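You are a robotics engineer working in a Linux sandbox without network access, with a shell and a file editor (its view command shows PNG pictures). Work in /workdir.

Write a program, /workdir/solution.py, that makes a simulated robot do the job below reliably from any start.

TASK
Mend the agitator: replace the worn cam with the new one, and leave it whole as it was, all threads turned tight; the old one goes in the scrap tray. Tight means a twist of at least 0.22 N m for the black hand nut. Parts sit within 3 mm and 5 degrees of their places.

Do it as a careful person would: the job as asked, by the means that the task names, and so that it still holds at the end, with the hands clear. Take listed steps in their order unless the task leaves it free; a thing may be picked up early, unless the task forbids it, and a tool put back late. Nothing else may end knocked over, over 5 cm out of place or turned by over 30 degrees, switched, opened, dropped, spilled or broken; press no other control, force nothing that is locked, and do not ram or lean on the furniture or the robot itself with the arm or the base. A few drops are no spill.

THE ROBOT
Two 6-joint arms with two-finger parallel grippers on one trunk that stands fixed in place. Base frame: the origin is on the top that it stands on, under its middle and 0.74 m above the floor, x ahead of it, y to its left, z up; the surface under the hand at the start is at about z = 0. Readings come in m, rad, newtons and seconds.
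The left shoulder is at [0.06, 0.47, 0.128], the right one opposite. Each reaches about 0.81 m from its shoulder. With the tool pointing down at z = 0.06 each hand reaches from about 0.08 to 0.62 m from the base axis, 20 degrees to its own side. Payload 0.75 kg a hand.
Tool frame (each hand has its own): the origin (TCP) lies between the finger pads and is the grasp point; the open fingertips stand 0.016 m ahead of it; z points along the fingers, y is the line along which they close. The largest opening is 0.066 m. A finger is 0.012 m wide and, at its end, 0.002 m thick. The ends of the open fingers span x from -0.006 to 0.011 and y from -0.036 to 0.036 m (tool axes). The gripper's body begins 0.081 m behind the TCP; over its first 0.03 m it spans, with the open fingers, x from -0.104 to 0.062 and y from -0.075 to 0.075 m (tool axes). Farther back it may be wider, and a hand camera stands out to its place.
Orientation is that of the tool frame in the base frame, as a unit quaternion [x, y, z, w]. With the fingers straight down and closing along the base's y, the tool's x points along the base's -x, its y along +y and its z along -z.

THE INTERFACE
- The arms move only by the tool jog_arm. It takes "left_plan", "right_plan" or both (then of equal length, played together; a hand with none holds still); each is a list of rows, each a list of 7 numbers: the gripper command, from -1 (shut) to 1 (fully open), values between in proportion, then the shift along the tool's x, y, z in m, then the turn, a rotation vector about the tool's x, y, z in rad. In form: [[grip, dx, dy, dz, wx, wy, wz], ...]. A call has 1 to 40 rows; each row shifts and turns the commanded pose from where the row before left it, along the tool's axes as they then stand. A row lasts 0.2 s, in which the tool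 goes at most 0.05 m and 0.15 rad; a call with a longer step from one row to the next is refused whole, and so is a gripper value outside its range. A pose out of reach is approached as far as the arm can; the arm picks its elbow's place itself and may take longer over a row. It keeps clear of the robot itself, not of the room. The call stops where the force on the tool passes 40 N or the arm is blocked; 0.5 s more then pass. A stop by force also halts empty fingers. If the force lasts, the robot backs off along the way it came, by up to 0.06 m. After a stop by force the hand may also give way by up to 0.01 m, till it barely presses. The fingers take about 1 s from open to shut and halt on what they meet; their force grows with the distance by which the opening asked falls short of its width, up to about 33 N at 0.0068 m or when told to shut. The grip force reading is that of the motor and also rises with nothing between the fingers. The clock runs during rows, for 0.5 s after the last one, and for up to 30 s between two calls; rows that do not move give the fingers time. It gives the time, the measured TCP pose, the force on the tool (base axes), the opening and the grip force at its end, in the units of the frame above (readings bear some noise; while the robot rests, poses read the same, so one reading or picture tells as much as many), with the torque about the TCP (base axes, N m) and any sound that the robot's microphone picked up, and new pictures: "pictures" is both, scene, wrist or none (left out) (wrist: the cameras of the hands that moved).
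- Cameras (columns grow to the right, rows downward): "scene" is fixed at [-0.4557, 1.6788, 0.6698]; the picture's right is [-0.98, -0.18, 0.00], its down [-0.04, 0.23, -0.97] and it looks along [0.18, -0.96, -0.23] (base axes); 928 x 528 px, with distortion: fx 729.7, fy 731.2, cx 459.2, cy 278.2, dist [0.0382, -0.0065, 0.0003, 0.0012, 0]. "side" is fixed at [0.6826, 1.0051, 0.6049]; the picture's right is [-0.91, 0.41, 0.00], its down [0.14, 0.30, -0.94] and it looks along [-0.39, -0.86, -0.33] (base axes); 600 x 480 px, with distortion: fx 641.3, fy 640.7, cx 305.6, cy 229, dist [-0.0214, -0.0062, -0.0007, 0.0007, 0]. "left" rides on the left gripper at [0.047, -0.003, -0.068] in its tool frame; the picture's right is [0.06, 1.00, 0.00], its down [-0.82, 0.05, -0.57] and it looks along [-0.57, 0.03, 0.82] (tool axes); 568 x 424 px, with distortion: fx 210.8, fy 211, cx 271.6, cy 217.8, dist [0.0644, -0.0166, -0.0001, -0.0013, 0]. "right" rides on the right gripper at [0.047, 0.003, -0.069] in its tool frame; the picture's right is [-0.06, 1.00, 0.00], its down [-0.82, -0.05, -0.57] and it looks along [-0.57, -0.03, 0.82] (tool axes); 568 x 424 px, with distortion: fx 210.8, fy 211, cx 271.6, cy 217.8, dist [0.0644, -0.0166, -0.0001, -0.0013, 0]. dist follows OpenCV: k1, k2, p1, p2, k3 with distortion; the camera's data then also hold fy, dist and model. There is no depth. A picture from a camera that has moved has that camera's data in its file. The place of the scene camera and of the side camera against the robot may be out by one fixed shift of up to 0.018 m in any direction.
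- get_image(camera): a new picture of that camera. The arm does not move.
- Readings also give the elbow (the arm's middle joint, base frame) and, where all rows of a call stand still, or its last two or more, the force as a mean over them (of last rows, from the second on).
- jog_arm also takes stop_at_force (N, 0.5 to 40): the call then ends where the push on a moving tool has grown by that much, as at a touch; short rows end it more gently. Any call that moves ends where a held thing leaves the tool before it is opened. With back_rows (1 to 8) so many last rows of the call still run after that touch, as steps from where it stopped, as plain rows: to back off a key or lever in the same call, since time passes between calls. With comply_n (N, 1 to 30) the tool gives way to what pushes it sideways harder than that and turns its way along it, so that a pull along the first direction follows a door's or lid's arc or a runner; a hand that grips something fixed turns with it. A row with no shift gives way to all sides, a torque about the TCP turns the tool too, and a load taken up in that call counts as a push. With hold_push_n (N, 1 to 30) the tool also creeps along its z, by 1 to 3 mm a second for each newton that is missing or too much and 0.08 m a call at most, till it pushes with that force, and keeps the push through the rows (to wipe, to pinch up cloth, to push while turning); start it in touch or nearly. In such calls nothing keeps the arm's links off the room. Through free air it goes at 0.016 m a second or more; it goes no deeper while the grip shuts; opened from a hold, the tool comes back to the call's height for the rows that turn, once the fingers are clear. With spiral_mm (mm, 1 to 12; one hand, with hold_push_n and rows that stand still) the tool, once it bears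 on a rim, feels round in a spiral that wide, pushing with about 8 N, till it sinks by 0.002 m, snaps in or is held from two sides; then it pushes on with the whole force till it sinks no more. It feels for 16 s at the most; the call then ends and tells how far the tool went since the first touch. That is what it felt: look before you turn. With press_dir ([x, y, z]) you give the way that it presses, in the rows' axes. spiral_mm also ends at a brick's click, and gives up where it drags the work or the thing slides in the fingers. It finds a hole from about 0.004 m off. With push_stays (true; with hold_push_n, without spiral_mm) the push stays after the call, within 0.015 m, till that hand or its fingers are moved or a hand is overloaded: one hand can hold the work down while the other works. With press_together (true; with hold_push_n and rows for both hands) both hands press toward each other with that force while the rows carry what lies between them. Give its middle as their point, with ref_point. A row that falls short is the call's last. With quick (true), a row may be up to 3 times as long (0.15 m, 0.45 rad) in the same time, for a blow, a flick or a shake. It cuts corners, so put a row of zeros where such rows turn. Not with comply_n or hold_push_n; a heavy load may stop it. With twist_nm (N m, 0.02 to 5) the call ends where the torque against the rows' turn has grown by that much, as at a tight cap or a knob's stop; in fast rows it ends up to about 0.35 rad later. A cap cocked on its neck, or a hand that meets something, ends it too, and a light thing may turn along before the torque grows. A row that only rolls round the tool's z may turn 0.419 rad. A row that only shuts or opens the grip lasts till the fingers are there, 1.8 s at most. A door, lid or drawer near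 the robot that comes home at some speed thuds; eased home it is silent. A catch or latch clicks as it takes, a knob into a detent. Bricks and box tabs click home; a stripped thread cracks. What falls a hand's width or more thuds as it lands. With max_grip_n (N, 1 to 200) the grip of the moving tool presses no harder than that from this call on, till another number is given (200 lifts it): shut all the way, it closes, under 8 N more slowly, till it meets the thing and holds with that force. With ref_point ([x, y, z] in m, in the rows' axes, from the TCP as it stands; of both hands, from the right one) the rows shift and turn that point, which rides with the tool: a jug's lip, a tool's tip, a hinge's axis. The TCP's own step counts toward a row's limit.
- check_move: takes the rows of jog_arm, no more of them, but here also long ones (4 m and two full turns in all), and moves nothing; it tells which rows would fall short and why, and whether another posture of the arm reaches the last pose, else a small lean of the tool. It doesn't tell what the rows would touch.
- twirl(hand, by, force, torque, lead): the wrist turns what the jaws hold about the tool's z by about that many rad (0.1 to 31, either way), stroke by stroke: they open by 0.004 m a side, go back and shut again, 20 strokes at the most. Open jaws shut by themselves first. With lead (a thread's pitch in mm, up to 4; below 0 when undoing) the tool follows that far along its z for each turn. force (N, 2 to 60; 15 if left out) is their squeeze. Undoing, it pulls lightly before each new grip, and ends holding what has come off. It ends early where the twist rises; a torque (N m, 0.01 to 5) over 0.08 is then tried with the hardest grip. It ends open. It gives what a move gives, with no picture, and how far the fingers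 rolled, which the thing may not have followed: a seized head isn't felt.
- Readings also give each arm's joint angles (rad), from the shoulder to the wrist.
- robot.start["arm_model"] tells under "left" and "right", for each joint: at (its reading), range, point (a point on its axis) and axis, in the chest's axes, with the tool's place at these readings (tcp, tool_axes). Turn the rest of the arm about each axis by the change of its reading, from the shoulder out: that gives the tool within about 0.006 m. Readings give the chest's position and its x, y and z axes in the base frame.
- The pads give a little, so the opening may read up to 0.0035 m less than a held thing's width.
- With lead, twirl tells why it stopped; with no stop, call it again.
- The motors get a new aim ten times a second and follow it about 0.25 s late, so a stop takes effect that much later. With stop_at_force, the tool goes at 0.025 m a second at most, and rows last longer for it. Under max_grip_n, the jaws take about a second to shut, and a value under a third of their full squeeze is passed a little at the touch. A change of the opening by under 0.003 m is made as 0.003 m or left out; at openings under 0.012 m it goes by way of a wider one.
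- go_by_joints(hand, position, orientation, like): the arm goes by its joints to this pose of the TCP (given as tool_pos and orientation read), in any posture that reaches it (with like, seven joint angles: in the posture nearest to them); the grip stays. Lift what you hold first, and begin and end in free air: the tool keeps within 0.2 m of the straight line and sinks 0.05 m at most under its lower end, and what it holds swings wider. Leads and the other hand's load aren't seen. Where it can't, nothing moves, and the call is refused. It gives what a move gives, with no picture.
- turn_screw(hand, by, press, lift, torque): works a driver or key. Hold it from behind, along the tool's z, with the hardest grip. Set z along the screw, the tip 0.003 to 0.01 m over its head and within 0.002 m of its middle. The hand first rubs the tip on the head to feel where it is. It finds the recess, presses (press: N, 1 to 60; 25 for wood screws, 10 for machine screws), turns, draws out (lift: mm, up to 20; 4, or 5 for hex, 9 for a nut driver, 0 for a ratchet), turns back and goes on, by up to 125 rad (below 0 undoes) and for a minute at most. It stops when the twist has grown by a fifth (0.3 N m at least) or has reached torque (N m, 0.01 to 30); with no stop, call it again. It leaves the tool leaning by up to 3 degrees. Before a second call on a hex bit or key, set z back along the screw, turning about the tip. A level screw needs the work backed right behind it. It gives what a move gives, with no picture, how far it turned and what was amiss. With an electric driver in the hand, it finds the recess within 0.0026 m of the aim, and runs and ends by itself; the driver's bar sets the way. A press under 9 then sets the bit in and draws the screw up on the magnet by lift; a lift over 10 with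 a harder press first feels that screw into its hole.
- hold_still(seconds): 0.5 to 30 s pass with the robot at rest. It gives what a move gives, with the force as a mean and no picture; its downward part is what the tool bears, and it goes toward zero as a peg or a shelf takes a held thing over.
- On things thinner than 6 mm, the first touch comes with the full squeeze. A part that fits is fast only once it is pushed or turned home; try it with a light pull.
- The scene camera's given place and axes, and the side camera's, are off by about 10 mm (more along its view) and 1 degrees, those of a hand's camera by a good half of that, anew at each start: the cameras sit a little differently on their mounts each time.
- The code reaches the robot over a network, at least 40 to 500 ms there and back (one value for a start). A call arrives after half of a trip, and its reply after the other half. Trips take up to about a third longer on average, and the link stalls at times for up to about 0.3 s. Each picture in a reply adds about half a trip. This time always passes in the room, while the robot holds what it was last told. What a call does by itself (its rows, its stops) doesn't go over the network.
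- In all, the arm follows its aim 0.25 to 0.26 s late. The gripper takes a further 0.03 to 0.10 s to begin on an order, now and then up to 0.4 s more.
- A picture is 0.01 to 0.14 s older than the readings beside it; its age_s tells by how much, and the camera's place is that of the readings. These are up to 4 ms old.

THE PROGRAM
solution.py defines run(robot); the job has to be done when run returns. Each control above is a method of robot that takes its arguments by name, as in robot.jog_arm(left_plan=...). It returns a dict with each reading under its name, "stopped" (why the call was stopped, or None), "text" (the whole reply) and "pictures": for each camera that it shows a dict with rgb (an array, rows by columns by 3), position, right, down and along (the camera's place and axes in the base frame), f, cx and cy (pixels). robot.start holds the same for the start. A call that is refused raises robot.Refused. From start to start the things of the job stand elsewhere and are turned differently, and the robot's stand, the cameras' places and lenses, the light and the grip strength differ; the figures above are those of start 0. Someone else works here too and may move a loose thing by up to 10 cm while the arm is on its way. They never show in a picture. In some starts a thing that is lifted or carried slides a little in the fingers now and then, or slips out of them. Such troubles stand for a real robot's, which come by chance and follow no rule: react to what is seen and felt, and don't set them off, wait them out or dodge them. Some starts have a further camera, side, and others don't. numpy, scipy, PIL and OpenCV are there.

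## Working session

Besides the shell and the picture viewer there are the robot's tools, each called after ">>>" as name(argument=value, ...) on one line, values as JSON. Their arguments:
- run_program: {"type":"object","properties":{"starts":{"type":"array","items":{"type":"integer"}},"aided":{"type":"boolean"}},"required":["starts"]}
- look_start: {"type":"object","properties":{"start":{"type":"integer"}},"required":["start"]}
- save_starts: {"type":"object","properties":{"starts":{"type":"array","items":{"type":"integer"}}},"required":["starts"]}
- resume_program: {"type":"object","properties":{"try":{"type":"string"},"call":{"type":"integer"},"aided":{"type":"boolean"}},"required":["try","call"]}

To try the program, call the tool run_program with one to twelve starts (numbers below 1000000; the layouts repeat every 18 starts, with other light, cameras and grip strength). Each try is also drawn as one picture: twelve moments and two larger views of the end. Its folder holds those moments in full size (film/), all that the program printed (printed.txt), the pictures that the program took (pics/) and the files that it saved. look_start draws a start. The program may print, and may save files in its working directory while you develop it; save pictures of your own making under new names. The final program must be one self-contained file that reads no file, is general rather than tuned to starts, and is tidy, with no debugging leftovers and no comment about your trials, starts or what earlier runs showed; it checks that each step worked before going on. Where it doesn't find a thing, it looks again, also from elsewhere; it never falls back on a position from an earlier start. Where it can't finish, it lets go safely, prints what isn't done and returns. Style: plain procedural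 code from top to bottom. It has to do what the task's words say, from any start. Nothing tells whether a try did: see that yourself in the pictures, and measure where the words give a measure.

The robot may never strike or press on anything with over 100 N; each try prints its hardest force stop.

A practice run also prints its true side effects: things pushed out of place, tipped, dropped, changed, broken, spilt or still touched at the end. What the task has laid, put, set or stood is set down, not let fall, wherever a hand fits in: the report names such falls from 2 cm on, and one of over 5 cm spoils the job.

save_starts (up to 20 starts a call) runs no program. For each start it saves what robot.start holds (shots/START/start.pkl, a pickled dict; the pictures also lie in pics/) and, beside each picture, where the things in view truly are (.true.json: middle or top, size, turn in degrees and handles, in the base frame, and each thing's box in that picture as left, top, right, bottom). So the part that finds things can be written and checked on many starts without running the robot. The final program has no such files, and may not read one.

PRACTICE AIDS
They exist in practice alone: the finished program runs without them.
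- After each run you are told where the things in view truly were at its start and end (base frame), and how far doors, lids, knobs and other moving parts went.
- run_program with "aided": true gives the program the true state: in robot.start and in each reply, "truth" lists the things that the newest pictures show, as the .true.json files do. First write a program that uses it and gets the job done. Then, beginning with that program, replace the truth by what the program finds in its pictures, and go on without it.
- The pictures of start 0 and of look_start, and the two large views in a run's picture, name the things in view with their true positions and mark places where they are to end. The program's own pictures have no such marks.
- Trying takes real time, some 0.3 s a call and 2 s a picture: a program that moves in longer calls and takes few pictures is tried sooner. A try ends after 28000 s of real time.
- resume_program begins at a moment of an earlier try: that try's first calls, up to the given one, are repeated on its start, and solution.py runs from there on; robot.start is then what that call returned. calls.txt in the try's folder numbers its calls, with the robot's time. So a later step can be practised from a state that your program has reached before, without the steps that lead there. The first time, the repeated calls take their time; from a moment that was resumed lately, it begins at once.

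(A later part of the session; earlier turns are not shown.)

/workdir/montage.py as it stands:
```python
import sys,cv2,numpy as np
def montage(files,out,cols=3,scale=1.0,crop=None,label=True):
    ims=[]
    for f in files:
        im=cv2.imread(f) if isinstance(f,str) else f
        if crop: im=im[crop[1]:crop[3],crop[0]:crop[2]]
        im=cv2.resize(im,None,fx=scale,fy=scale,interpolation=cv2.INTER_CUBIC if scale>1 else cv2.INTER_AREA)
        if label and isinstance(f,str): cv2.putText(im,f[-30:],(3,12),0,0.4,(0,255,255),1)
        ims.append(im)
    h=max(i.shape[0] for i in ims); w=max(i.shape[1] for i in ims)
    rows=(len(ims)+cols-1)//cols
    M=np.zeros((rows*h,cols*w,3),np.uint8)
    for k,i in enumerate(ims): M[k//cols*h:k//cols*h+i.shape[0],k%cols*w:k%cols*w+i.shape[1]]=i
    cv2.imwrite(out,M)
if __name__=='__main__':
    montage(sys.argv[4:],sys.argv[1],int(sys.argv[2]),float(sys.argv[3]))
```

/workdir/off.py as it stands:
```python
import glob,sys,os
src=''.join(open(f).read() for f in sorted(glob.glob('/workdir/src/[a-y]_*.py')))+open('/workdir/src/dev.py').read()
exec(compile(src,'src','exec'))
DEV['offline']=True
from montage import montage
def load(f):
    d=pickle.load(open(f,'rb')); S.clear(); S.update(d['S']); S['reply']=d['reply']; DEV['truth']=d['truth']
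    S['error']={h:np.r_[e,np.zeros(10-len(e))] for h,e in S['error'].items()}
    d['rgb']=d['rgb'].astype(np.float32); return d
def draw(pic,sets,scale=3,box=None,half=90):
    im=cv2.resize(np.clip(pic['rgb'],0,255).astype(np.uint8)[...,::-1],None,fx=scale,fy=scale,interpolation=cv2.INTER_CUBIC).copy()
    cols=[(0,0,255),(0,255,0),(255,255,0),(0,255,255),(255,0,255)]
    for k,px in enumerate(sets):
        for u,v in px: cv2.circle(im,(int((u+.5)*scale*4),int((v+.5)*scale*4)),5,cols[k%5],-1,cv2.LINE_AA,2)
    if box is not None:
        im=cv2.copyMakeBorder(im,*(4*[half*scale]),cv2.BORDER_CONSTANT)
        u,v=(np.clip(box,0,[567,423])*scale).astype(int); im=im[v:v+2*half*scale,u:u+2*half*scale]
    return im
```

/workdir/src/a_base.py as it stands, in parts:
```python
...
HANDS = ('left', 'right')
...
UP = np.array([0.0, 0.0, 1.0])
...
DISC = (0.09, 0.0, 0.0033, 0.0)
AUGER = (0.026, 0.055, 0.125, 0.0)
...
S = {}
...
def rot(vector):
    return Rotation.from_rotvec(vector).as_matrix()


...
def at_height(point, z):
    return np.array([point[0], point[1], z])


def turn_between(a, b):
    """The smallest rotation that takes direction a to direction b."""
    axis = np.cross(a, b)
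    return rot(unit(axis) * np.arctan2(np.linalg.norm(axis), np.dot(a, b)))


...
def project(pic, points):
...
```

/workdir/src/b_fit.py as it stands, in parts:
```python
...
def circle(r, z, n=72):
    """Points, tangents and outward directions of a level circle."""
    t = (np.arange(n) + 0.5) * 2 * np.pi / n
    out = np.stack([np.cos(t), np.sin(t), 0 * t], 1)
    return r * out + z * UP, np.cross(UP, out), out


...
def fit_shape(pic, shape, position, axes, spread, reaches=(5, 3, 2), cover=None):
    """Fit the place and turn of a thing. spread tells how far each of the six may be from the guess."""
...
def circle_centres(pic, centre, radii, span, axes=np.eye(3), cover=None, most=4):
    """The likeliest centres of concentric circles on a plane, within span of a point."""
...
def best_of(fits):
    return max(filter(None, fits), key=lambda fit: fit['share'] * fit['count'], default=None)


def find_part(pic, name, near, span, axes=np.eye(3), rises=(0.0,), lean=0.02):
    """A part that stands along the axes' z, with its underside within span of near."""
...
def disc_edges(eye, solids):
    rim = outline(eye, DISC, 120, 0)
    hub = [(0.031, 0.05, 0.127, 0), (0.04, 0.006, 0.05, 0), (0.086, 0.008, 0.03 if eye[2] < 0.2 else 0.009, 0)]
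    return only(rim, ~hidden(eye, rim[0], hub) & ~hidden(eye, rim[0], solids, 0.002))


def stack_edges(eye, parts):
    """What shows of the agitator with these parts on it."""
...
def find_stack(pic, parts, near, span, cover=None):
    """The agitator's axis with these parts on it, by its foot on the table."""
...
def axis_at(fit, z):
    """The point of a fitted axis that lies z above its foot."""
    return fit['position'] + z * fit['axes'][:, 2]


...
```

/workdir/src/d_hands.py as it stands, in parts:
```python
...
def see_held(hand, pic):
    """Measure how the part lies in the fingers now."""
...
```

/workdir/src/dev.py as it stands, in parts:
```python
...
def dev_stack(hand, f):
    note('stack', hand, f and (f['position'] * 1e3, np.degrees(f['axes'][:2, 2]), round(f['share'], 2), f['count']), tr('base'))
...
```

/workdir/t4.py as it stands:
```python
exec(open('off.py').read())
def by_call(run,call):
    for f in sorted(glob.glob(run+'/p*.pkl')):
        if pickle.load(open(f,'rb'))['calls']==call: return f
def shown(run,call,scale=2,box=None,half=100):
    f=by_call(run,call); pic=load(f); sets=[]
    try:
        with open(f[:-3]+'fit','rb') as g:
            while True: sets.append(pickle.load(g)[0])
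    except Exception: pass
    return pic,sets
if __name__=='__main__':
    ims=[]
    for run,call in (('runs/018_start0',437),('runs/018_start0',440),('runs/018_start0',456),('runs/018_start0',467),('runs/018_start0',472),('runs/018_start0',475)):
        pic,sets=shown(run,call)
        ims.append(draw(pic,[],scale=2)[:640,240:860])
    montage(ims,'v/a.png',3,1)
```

View /workdir/v/a.png

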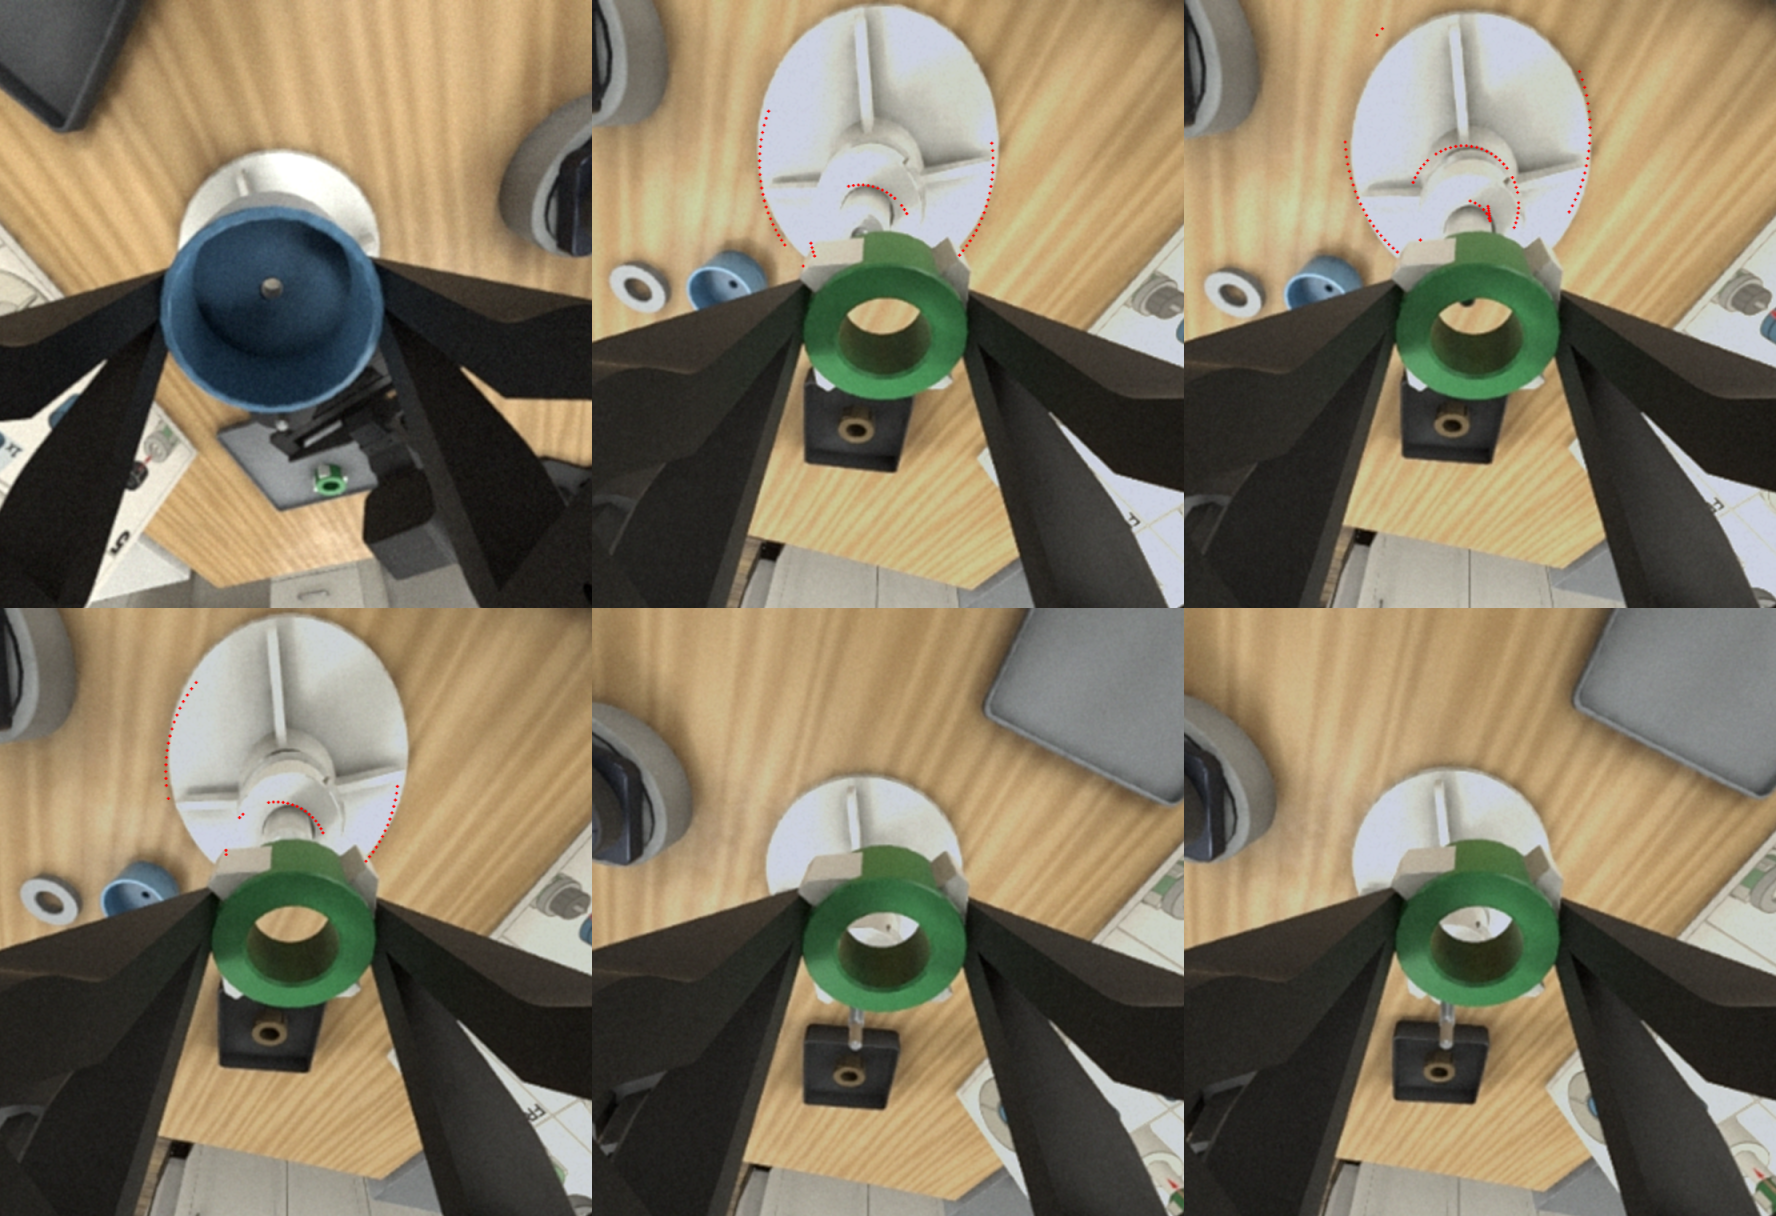

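```bash
cd /workdir && cat > t12.py <<'EOF'
exec(open('t4.py').read().split("if __name__")[0])
ims=[]
for run,call in (('runs/025_start63',221),('runs/025_start63',243),('runs/025_start63',247),('runs/025_start63',251),('runs/025_start70',267),('runs/025_start70',271)):
    f=by_call(run,call) or by_call(run,call+1) or by_call(run,call-1); pic=load(f); h=pic['hand']
    cover=see_held(h,pic) if h in S['held'] else None
    fit=find_stack(pic,S['on'],S['stack'][h]['position'],.03,cover); dev_stack(h,fit)
    X,found,n=fit['edges']
    ims.append(draw(pic,[project(pic,X@fit['axes'].T+fit['position'])],scale=4,box=project(pic,axis_at(fit,.13)),half=70))
montage(ims,'v/a.png',3,1)
pic=load(by_call('runs/025_start69',58)); held=S['held']['right']; print(held)
p,R=pic['tool']
for tilt in np.radians([-30,-15,0,15,30]):
    axes=turn_between(UP,R@rot([0,tilt,0])@held['up'])
    fit=find_part(pic,'cap',p+R@held['offset'],.03,axes,(-.02,-.012,-.006,0,.006),.1)
    print(np.degrees(tilt),fit and ((fit['position']-p)@R*1e3,np.degrees((fit['axes'][:,2]@R)[:2]),fit['share'],fit['count']))
EOF
python3 t12.py; grep -v creep runs/025_start70/dbg.txt | cut -c1-200 | sed -n '/===== mount left new cam/,/TROUBLE/p' | grep -E "line up|stack|held"
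```

```text
stack left (array([197.19, -11.68,   0.16]), array([ 2.67, -0.46]), np.float64(0.57), 133) base:[202, -6, 96] y-107 t0
held new cam [-0.8   0.17 25.11] [-1.25 -1.32] 0.595 66 [ 55.73 111.26  65.56]
stack left (array([195.03, -10.14,   0.43]), array([0.04, 1.33]), np.float64(0.7), 121) base:[202, -6, 96] y-107 t0
held new cam [-0.73  0.26 25.05] [-1.47 -1.43] 0.586 65 [ 60.48 115.72  69.38]
stack left (array([195.26, -11.02,   0.69]), array([-0.06,  0.23]), np.float64(0.82), 107) base:[202, -6, 96] y-107 t0
held new cam [-0.79  0.3  25.11] [-1.26 -1.51] 0.627 69 [ 51.7  100.89  60.28]
stack left (array([194.89,  -9.96,  -0.09]), array([-0.3 ,  1.58]), np.float64(0.64), 107) base:[202, -6, 96] y-107 t0
held new cam [-0.53  0.03 23.92] [ 0.76 -0.82] 0.578 63 [40.75 83.55 47.16]
stack left (array([204.83,   4.25,  -0.04]), array([-0.22,  0.01]), np.float64(0.84), 102) base:[210, 8, 96] y-108 t0
held new cam [-1.24  0.28 24.64] [ 1.19 -1.4 ] 0.646 73 [38.56 80.03 44.79]
stack left (array([204.99,   4.57,   0.14]), array([-0.01,  1.54]), np.float64(0.72), 106) base:[210, 8, 96] y-108 t0
{'name': 'cap', 'width': 0.0541, 'offset': array([-0.  ,  0.  ,  0.03]), 'up': array([-0., -0., -1.])}
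-29.999999999999996 None
-14.999999999999998 (array([-5.81, -0.09, 37.58]), array([6.91, 0.98]), np.float64(0.627906976744186), 54)
0.0 (array([-5.13, -0.08, 37.33]), array([5.9 , 0.99]), np.float64(0.7093023255813954), 61)
14.999999999999998 (array([-7.39, -0.33, 42.05]), array([-8.04,  0.69]), np.float64(0.46808510638297873), 44)
29.999999999999996 None
[255 334s] held new cam [-0.5   0.11 23.85] [ 0.85 -0.35] 0.591 65 [ 57.78 100.31  62.14]
[257 337s] held new cam [-0.56  0.02 23.89] [ 1.17 -0.62] 0.591 65 [41.69 86.5  48.33]
[257 337s] stack left None base:[210, 8, 96] y-108 t0
[257 337s] line up 203.895 [ 22.41 -78.7    0.06] 1.217
[262 344s] held new cam [-1.41  0.12 24.75] [ 1.88 -0.91] 0.655 72 [39.22 80.9  45.42]
[262 344s] stack left (array([204.6 ,   4.46,   0.16]), array([-0.06,  1.31]), np.float64(0.74), 119) base:[210, 8, 96] y-108 t0
[262 344s] line up 200.532 [-0.48  7.38 -0.17] 0.762
[267 352s] held new cam [-1.42  0.15 24.77] [ 1.01 -1.14] 0.571 64 [40.24 83.22 46.33]
[267 352s] stack left (array([204.83,   4.25,  -0.06]), array([-0.21,  0.01]), np.float64(0.82), 102) base:[210, 8, 96] y-108 t0
[267 352s] line up 202.862 [ 0.08 -5.18  0.  ] 0.519
[271 357s] held new cam [-1.24  0.28 24.64] [ 1.19 -1.39] 0.646 73 [38.55 80.05 44.8 ]
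[271 357s] stack left (array([204.99,   4.57,   0.14]), array([-0.01,  1.54]), np.float64(0.72), 106) base:[210, 8, 96] y-108 t0
[271 357s] line up 202.853 [ 0.88  5.   -0.13] 1.771
[275 362s] held new cam [-0.51  0.07 23.91] [ 0.82 -0.94] 0.613 68 [43.77 88.02 49.94]
[275 362s] stack left (array([204.95,   4.39,   0.17]), array([-0.14,  0.01]), np.float64(0.84), 105) base:[210, 8, 96] y-108 t0
[275 362s] line up 203.650 [-0.25 -6.15  0.  ] 1.677
```

View /workdir/v/a.png

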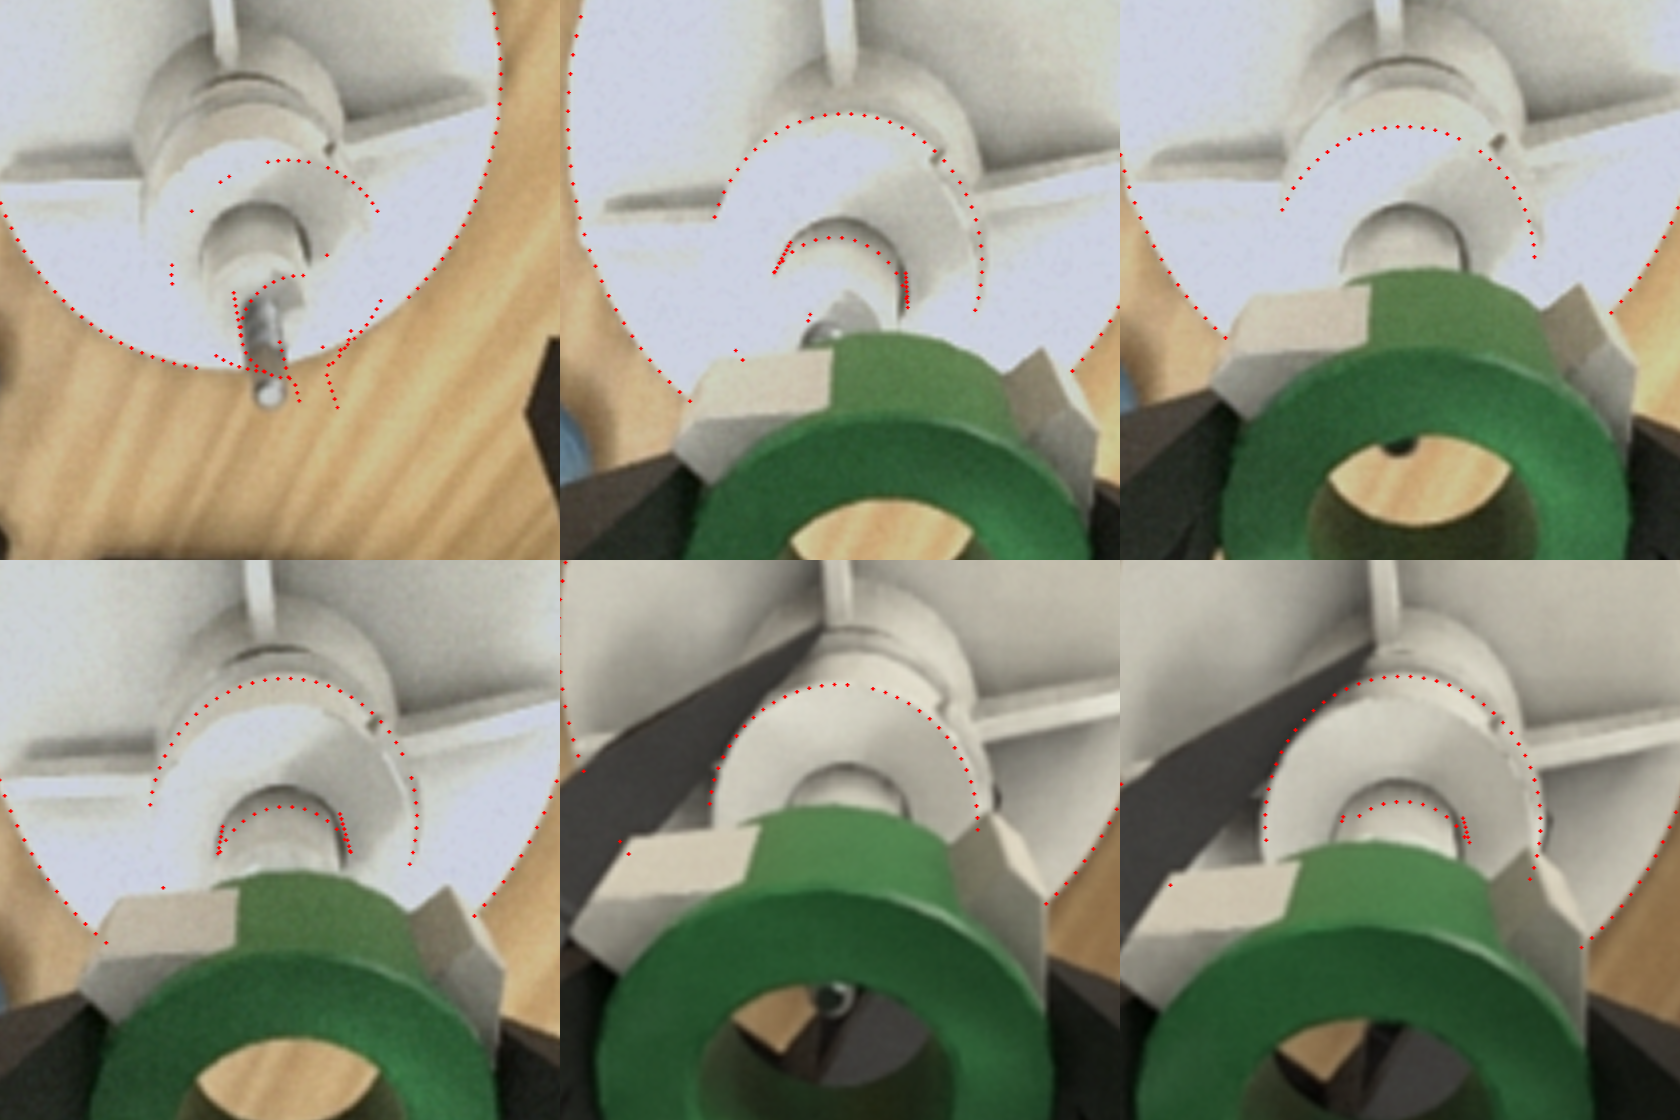

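```bash
cd /workdir && grep -A8 "WARNING Mean" runs/025_start67/dbg.txt | cut -c1-200 | head -12; grep -v creep runs/025_start67/dbg.txt | grep -E "^\[18[0-9] " | cut -c1-160 | head; cat > t13.py <<'EOF'
exec(open('off.py').read())
from multiprocessing import Pool
cv2.setNumThreads(0)
old_find=find_stack
def find_foot(pic, near, span, cover=None):
    fit = best_of(fit_shape(pic, lambda eye: [('white', disc_edges(eye, [AUGER]))], at_height(centre, 0.0), np.eye(3),
                            (0.01, 0.01, 0.001, 1e-5, 1e-5, 1e-5), (6, 3, 2), cover)
                  for centre in [near, *circle_centres(pic, at_height(near, DISC[2]), DISC[:1], span, cover=cover, most=2)])
    return fit if fit['share'] > 0.5 and fit['count'] > 25 else None
def new_find(pic, parts, near, span, cover=None, lean=0.005):
    foot = find_foot(pic, near, span, cover)
    if foot is None:
        return None
    fit = fit_shape(pic, lambda eye: stack_edges(eye, parts), foot['position'], np.eye(3),
                    (0.003, 0.003, 0.002, lean, lean, 1e-5), (4, 3, 2), cover)
    fit['foot']=foot
    return fit
note=lambda *a: None
def one(f):
    pic=load(f); h=pic['hand']
    if 'on' not in S or len(S['stack'])<2 or S.get('done',0)==0 and S['holding'] is None and False: return None
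    p,R=pic['tool']; st=S['stack'][h]
    if np.linalg.norm((p-st['position'])[:2])>.1 or p[2]<.2: return None
    cover=None
    if h in S['held']:
        if S['held'][h]['name']=='cap': return None
        try: cover=see_held(h,pic)
        except Trouble: return None
        if S['held'][h]['name']=='new cam': cover=dict(cover,solid=(.026,)+cover['solid'][1:])
    a=old_find(pic,S['on'],st['position'],.03,cover); b=new_find(pic,S['on'],st['position']+[.03,-.04,0],.12,cover)
    tb=np.array(pic['truth']['agitator base']['centre'])
    g=lambda x: None if x is None else dict(top=axis_at(x,.19)-tb,tilt=np.degrees(x['axes'][:2,2]),share=x['share'],count=x['count'],z=x['position'][2],foot=x.get('foot') and (x['foot']['share'],x['foot']['count']))
    return dict(f=f,h=h,n=len(S['on']),held=S['held'].get(h,{}).get('name'),off=np.linalg.norm((p-st['position'])[:2]),a=g(a),b=g(b))
fs=[f for r in sorted(glob.glob('runs/025_*')+glob.glob('runs/023_*')) for f in sorted(glob.glob(r+'/p*.pkl')) if not ('start63' in f and int(f[-7:-4])>62)]
with Pool(2) as p: res=[r for r in p.map(one,fs) if r]
pickle.dump(res,open('t13.pkl','wb'))
EOF
time python3 t13.py; cat > t13b.py <<'EOF'
import pickle,numpy as np
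from collections import defaultdict
np.set_printoptions(precision=2,suppress=True,linewidth=200)
res=pickle.load(open('t13.pkl','rb'))
G=defaultdict(list)
for r in res: G[r['f'][:16],r['h']].append(r)
for k,v in G.items():
    m=np.median([r[x]['top'][:2] for r in v for x in 'ab' if r[x]],0)
    for r in v:
        for x in 'ab':
            if r[x]: r[x]['err']=np.linalg.norm(r[x]['top'][:2]-m)*1e3
T=defaultdict(list)
for r in res: T[r['n'],r['held'],r['off']>.06].append(r)
for k in sorted(T,key=str):
    v=T[k]; s=f'{str(k):26} n={len(v):3}'
    for x in 'ab':
        g=[r[x] for r in v if r[x]]
        if g: s+=f" | none {len(v)-len(g):2} err {np.percentile([q['err'] for q in g],[50,90,100])} tilt {np.percentile([np.linalg.norm(q['tilt']) for q in g],[50,100])} sh {min(q['share'] for q in g):.2f}"
    if g: s+=f" foot {min(q['foot'][0] for q in g):.2f} {min(q['foot'][1] for q in g)}"
    print(s)
EOF
python3 t13b.py
```

```text
    rout = mean(part[indexer], axis=axis, out=out)
    return _methods._mean(a, axis=axis, dtype=dtype,
    warnings.warn("Mean of empty slice.", RuntimeWarning, stacklevel=2)

[183 275s] WARNING invalid value encountered in divide  **kwargs)
[180 273s]    >> jog_arm {} ["right hand out of reach, approached as far as the arm can: row 11 (row 11: the arm can't take that pose from this posture; short b
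[181 274s]    >> jog_arm {} ["right hand out of reach, approached as far as the arm can: row 1 (row 1: the arm can't take that pose from this posture; short by 
[182 275s]    >> jog_arm {} ["right hand out of reach, approached as far as the arm can: row 1 (row 1: the arm can't take that pose from this posture; short by 
[183 275s] WARNING invalid value encountered in divide  **kwargs)
[184 276s]    >> jog_arm {} ["right hand out of reach, approached as far as the arm can: row 1 (row 1: the arm can't take that pose from this posture; short by 
[187 280s] spots [[ 134. -121.    0.]
[189 282s] tray [ 240.13 -186.94    5.  ] scrap:[245, -170, 15] y-110 t0
(0, 'new cam', np.False_)  n= 41 | none  2 err [1.05 6.   9.13] tilt [0.32 2.37] sh 0.69 | none  2 err [0.46 0.97 1.51] tilt [0.13 0.32] sh 0.73 foot 0.85 45
(0, 'new cam', np.True_)   n= 27 | none  4 err [0.7  2.16 2.4 ] tilt [0.04 0.09] sh 0.82 foot 0.68 35
(0, 'worn cam', np.True_)  n= 18 | none  0 err [0.67 1.26 2.12] tilt [0.06 0.15] sh 0.70 foot 0.73 46
(0, None, np.False_)       n= 36 | none  3 err [ 0.52  1.15 11.12] tilt [0.1  2.71] sh 0.55 | none  2 err [0.51 0.9  1.29] tilt [0.07 0.27] sh 0.56 foot 0.75 35
(0, None, np.True_)        n=  1 | none  0 err [3.09 3.09 3.09] tilt [0.65 0.65] sh 0.89
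(1, 'ring', np.False_)     n= 22 | none  1 err [0.84 1.48 1.78] tilt [0.23 0.62] sh 0.70 | none  0 err [0.76 1.34 1.6 ] tilt [0.18 0.48] sh 0.69 foot 0.83 63
(1, 'ring', np.True_)      n= 35 | none 29 err [0.85 3.88 6.54] tilt [0.11 1.75] sh 0.68 | none  0 err [0.74 1.44 1.76] tilt [0.06 0.14] sh 0.62 foot 0.78 42
(1, None, np.False_)       n= 84 | none  0 err [0.43 0.82 1.41] tilt [0.12 0.4 ] sh 0.53 | none  2 err [0.39 0.81 1.49] tilt [0.1  0.28] sh 0.67 foot 0.77 41
(2, 'nut', np.False_)      n= 30 | none  0 err [0.88 1.22 1.62] tilt [0.22 0.57] sh 0.62 | none  0 err [0.62 0.97 1.32] tilt [0.16 0.47] sh 0.66 foot 0.82 68
(2, 'nut', np.True_)       n= 36 | none  1 err [0.86 1.51 1.68] tilt [0.16 0.37] sh 0.79 | none  0 err [0.77 1.13 1.97] tilt [0.06 0.18] sh 0.78 foot 0.76 47
(2, None, np.False_)       n= 72 | none  0 err [0.55 1.08 1.71] tilt [0.15 0.54] sh 0.68 | none  0 err [0.49 1.01 1.83] tilt [0.12 0.46] sh 0.67 foot 0.70 69
(3, None, np.False_)       n= 73 | none  0 err [0.42 0.84 2.95] tilt [0.13 0.71] sh 0.54 | none  0 err [0.41 0.79 0.94] tilt [0.1  0.31] sh 0.63 foot 0.70 61
(4, None, np.False_)       n= 85 | none  0 err [0.46 0.88 1.48] tilt [0.14 0.33] sh 0.76 | none 12 err [0.45 0.86 1.06] tilt [0.13 0.31] sh 0.72 foot 0.61 57
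real	1m16.958s
user	2m21.180s
sys	0m7.695s
```

```bash
cd /workdir && grep -v creep runs/025_start67/dbg.txt | grep -E "^\[(17[0-9]|18[0-9]) " | cut -c1-330; grep -l "can't take that pose" runs/02[345]*/dbg.txt; grep -E "^ *(17[5-9]|18[0-7])\b" runs/025_start67/calls.txt | cut -c1-150; python3 - <<'EOF'
import pickle,numpy as np,glob
res=pickle.load(open('t13.pkl','rb'))
print([(r['f'][5:],r['n'],r['held'],r['a'] is not None) for r in res if not r['b']])
for f in sorted(glob.glob('runs/025_start67/p*.pkl')):
    d=pickle.load(open(f,'rb'))
    if 170<d['calls']<195: print(f,d['calls'],d['hand'],d['reply']['right_joint angles'],d['reply']['right_tool_pos'])
EOF
```

```text
[172 259s]    >> jog_arm {'stop_at_force': 4} ["stopped in row 7 (left hand): the force on the tool changed by as much as was asked; the commanded pose now lies on the row's line, as far along as the tool got"]
[172 259s] set down 1.943
[176 263s] see ring (array([ 58.58, 176.73,   0.32]), array([0.17, 0.43]), np.float64(0.88), 113, array([197.58, 202.99, 204.9 ])) ring:[50, 174, 6] y-113 t0
[177 267s] ===== scrap right worn cam
[178 268s] eased right [259.58  30.4  104.1 ] z [21.19 53.11] yaw 68.292 F [-0.8, -1.1, 3.6] Tz 0.010 w 47.500 31.900 
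[179 270s] opened right [259.67  30.25 100.62] z [21.19 53.03] yaw 68.270 F [-0.2, -0.3, 0.6] Tz 0.020 w 66.000 0.100 base:[262, 30, 96] y-87 t0 | scrap:[245, -170, 15] y-110 t0
[180 273s]    >> jog_arm {} ["right hand out of reach, approached as far as the arm can: row 11 (row 11: the arm can't take that pose from this posture; short by 0.009 m and 0.122 rad)"]
[181 274s]    >> jog_arm {} ["right hand out of reach, approached as far as the arm can: row 1 (row 1: the arm can't take that pose from this posture; short by 0.006 m and 0.122 rad)"]
[182 275s]    >> jog_arm {} ["right hand out of reach, approached as far as the arm can: row 1 (row 1: the arm can't take that pose from this posture; short by 0.025 m and 0.105 rad)"]
[183 275s] WARNING invalid value encountered in divide  **kwargs)
[184 276s]    >> jog_arm {} ["right hand out of reach, approached as far as the arm can: row 1 (row 1: the arm can't take that pose from this posture; short by 0.027 m and 0.105 rad)"]
[187 280s] spots [[ 134. -121.    0.]
[189 282s] tray [ 240.13 -186.94    5.  ] scrap:[245, -170, 15] y-110 t0
runs/023_start19/dbg.txt
runs/023_start28/dbg.txt
runs/023_start32/dbg.txt
runs/024_start45/dbg.txt
runs/024_start47/dbg.txt
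runs/024_start49/dbg.txt
runs/024_start51/dbg.txt
runs/025_start65/dbg.txt
runs/025_start66/dbg.txt
runs/025_start67/dbg.txt
runs/025_start71/dbg.txt
175 262.8 s jog_arm
176 263.0 s get_image
177 266.8 s jog_arm
178 268.3 s jog_arm
179 269.6 s jog_arm
180 272.7 s jog_arm
181 273.6 s jog_arm
182 274.6 s jog_arm
183 274.9 s get_image
184 275.9 s jog_arm
185 276.2 s get_image
186 279.7 s jog_arm
187 279.9 s get_image
[('023_start19/p014.pkl', 4, None, True), ('023_start20/p014.pkl', 4, None, True), ('023_start20/p068.pkl', 4, None, True), ('023_start25/p013.pkl', 4, None, True), ('023_start32/p035.pkl', 0, None, True), ('025_start54/p068.pkl', 4, None, True), ('025_start55/p014.pkl', 4, None, True), ('025_start55/p071.pkl', 4, None, True), ('025_start59/p011.pkl', 4, None, True), ('025_start59/p043.pkl', 0, 'new cam', False), ('025_start59/p044.pkl', 0, 'new cam', False), ('025_start59/p045.pkl', 1, None, True), ('025_start59/p046.pkl', 1, None, True), ('025_start60/p014.pkl', 4, None, True), ('025_start70/p014.pkl', 4, None, True), ('025_start70/p055.pkl', 0, 'new cam', False), ('025_start70/p056.pkl', 0, 'new cam', False), ('025_start70/p057.pkl', 0, 'new cam', False), ('025_start70/p058.pkl', 0, 'new cam', False), ('025_start70/p060.pkl', 0, None, False), ('025_start70/p062.pkl', 0, None, False), ('025_start71/p014.pkl', 4, None, True), ('025_start71/p070.pkl', 4, None, True)]
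runs/025_start67/p026.pkl 176 left [1.199, 0.494, 0.0, 2.14, 0.031, -1.068, -0.059] [0.2612, 0.0316, 0.1024]
runs/025_start67/p027.pkl 183 right [1.189, -0.159, 0.0, 2.236, 0.415, -0.014, -0.452] [0.2292, -0.0531, 0.194]
runs/025_start67/p028.pkl 185 right [1.187, -0.166, 0.0, 2.236, 0.428, -0.005, -0.461] [0.2284, -0.0544, 0.195]
runs/025_start67/p029.pkl 187 right [1.511, -0.583, 0.0, 1.868, -0.028, 1.834, -0.016] [0.0757, -0.2935, 0.2965]
runs/025_start67/p030.pkl 189 right [0.799, -0.476, 0.0, 1.787, 0.007, 1.827, -0.033] [0.2025, -0.3215, 0.2991]
runs/025_start67/p031.pkl 191 right [1.182, 0.518, 0.0, 0.768, -0.016, 1.709, -0.028] [0.2591, 0.0079, 0.2455]
```

```bash
cd /workdir && for f in $(grep -l "can't take that pose" runs/02[35]*/dbg.txt); do echo $f; grep -v creep $f | grep -B1 "can't take that pose" | sed 's/approached as far as the arm can//; s/the arm can.t take that pose from this posture//' | cut -c1-130 | head -8; done; grep -c go_by_joints runs/02[345]*/calls.txt | grep -v ":0"; grep -h "out of reach" runs/02[35]*/dbg.txt | grep -v "can't take" | sed 's/.*(row [0-9]*: //; s/;.*//' | sort | uniq -c; python3 - <<'EOF'
exec(open('off.py').read())
pic=load('runs/025_start67/p027.pkl')
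for h in HANDS:
    m=S['model'][h]
    for k in m: print(h,k,np.array(m[k]).round(4).tolist())
EOF
```

```text
runs/023_start19/dbg.txt
[24 29s] ===== put_aside left cap
[27 34s]    >> jog_arm {} ["right hand out of reach, : row 9 (row 9: ; short by 0.007 m and 0.087 rad)"]
runs/023_start28/dbg.txt
[291 462s] ===== mount right ring
[294 469s]    >> jog_arm {} ["left hand out of reach, : row 8 (row 8: ; short by 0.008 m and 0.087 rad)"]
runs/023_start32/dbg.txt
[215 273s] opened left [186.65 -21.93 101.01] z [ 14.3  -55.27] yaw -75.540 F [-0.1, -1.1, 0.7] Tz -0.010 w 65.800 0.000 base:[201
[216 276s]    >> jog_arm {} ["left hand out of reach, : row 11 (row 11: ; short by 0.009 m and 0.122 rad)"]
[217 277s]    >> jog_arm {} ["left hand out of reach, : row 1 (row 1: ; short by 0.004 m and 0.122 rad)"]
[218 278s]    >> jog_arm {} ["left hand out of reach, : row 1 (row 1: ; short by 0.027 m and 0.122 rad)"]
--
[283 346s] ===== mount right ring
[286 351s]    >> jog_arm {} ["left hand out of reach, : row 9 (row 9: ; short by 0.01 m and 0.122 rad)"]
[287 352s]    >> jog_arm {} ["left hand out of reach, : row 1 (row 1: ; short by 0.028 m and 0.14 rad)"]
runs/025_start65/dbg.txt
[232 315s] opened left [205.61 -50.11  99.86] z [ 15.57 -54.96] yaw -74.205 F [-0.7, 0.4, 1.7] Tz 0.010 w 66.000 0.100 base:[205, 
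[233 318s]    >> jog_arm {} ["left hand out of reach, : row 11 (row 11: ; short by 0.01 m and 0.14 rad)"]
--
[511 701s] press 23 181.771 [-0.3, -2.8, 26.2] cap:[208, -59, 201] y-83 t0 | base:[207, -59, 96] y-83 t0
[512 703s]    >> jog_arm {} ["right hand out of reach, : row 1 (row 1: ; short by 0.0 m and 0.052 rad)"]
runs/025_start66/dbg.txt
[499 628s] press 23 182.148 [-1.6, -3.4, 24.5] cap:[194, -35, 201] y-109 t2 | base:[194, -35, 96] y-108 t0
[500 630s]    >> jog_arm {} ["right hand out of reach, : row 1 (row 1: ; short by 0.0 m and 0.052 rad)", 'head pan, tilt: [-0.339,
runs/025_start67/dbg.txt
[24 33s] ===== put_aside left cap
[27 39s]    >> jog_arm {} ["right hand out of reach, : row 8 (row 8: ; short by 0.01 m and 0.122 rad)"]
[28 40s]    >> jog_arm {} ["right hand out of reach, : row 1 (row 1: ; short by 0.026 m and 0.14 rad)"]
--
[179 270s] opened right [259.67  30.25 100.62] z [21.19 53.03] yaw 68.270 F [-0.2, -0.3, 0.6] Tz 0.020 w 66.000 0.100 base:[262, 3
[180 273s]    >> jog_arm {} ["right hand out of reach, : row 11 (row 11: ; short by 0.009 m and 0.122 rad)"]
[181 274s]    >> jog_arm {} ["right hand out of reach, : row 1 (row 1: ; short by 0.006 m and 0.122 rad)"]
[182 275s]    >> jog_arm {} ["right hand out of reach, : row 1 (row 1: ; short by 0.025 m and 0.105 rad)"]
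runs/025_start71/dbg.txt
[174 270s] opened right [243.23  31.77 101.49] z [19.92 53.53] yaw 69.618 F [-0.4, -1.0, 2.2] Tz 0.040 w 65.500 0.100 base:[252, 2
[175 273s]    >> jog_arm {} ["right hand out of reach, : row 11 (row 11: ; short by 0.011 m and 0.14 rad)"]
--
[512 773s] opened right [244.91  36.03  98.29] z [19.61 53.66] yaw 69.976 F [-0.9, -1.4, 1.1] Tz 0.000 w 65.500 0.000 base:[255, 2
[513 776s]    >> jog_arm {} ["right hand out of reach, : row 11 (row 11: ; short by 0.01 m and 0.122 rad)"]
[514 777s]    >> jog_arm {} ["right hand out of reach, : row 1 (row 1: ; short by 0.006 m and 0.122 rad)"]
     40 the arm is stretched
left at [0.8636, 0.0855, 0.0002, 1.2125, -0.0002, 1.8672, 0.8596]
left range [[-3.0543, 3.0543], [-1.8151, 1.2217], [0.0, 0.0], [0.0349, 3.1067], [-3.0543, 3.0543], [-1.8326, 2.1991], [-3.0543, 3.0543]]
left point [[0.06, 0.47, -0.048], [0.06, 0.47, 0.0], [0.06, 0.47, 0.0], [0.1152, 0.4054, 0.2939], [0.2403, 0.259, 0.3478], [0.3029, 0.1858, 0.3747], [0.3013, 0.1877, 0.27]]
left axis [[0.0, 0.0, -1.0], [0.7602, 0.6497, 0.0], [0.0, 0.0, 0.0], [0.7602, 0.6497, 0.0], [-0.6257, 0.7321, -0.2695], [0.7602, 0.6497, 0.0001], [0.0152, -0.018, 0.9997]]Traceback (most recent call last):
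  File "<stdin>", line 5, in <module>
numpy._core._exceptions._UFuncOutputCastingError: Cannot cast ufunc 'multiply' output from dtype('float64') to dtype('bool') with casting rule 'same_kind'
```

```bash
cd /workdir && cat > t12.py <<'EOF'
exec(open('t13.py').read().split("note=lambda")[0])
ims=[]
for f in ('023_start19/p014.pkl','023_start20/p068.pkl','023_start32/p035.pkl','025_start59/p043.pkl','025_start59/p045.pkl','025_start70/p056.pkl'):
    pic=load('runs/'+f); h=pic['hand']; near=S['stack'][h]['position']
    cs=circle_centres(pic, at_height(near+[.03,-.04,0], DISC[2]), DISC[:1], .12)
    fit=fit_shape(pic, lambda eye: [('white', disc_edges(eye, [AUGER]))], at_height(near, 0.0), np.eye(3),(0.01, 0.01, 0.001, 1e-5, 1e-5, 1e-5), (6, 3, 2))
    print(f,near*1e3,(cs-near)*1e3,fit['share'],fit['count'],fit['position']*1e3)
    ims.append(draw(pic,[project(pic,circle(.09,.003)[0]+near)],scale=1))
montage(ims,'v/a.png',3,1)
EOF
python3 t12.py
```

```text
023_start19/p014.pkl [247.2   10.3    0.78] [[  59.93 -132.28    2.52]
 [  31.25 -101.1     2.52]
 [  49.95 -112.33    2.52]
 [   0.07   -0.1     2.52]] 0.6770833333333334 65 [246.79  11.18   0.05]
023_start20/p068.pkl [221.24 -11.56   0.4 ] [[35.74 79.31  2.9 ]
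 [ 9.35 78.17  2.9 ]
 [18.53 72.43  2.9 ]
 [ 0.17  1.3   2.9 ]] 0.5555555555555556 55 [221.23 -11.04   0.08]
023_start32/p035.pkl [184.78 -15.18   0.43] [[  94.63 -133.82    2.87]
 [  83.16 -132.78    2.87]
 [  21.66 -158.84    2.87]
 [ 107.14 -131.73    2.87]] 0.0 0 [184.78 -15.18   0.  ]
025_start59/p043.pkl [ 184.47 -113.24   -1.13] [[   1.01    0.8     4.43]
 [  -7.58 -106.57    4.43]
 [   9.6    -8.86    4.43]
 [   9.6  -100.13    4.43]] 0.92 23 [ 184.41 -112.1    -0.13]
025_start59/p045.pkl [ 184.4  -112.96   -1.03] [[ 78.47 -57.24   4.33]
 [ 62.32 -70.16   4.33]
 [ 78.47 -77.7    4.33]
 [ 98.94 -75.55   4.33]] 0.9166666666666666 22 [ 183.74 -110.23   -0.15]
025_start70/p056.pkl [292.79 -76.49   0.18] [[-14.82 -84.82   3.12]
 [-34.03 -66.89   3.12]] 0.10344827586206896 9 [292.27 -74.17   0.04]
```

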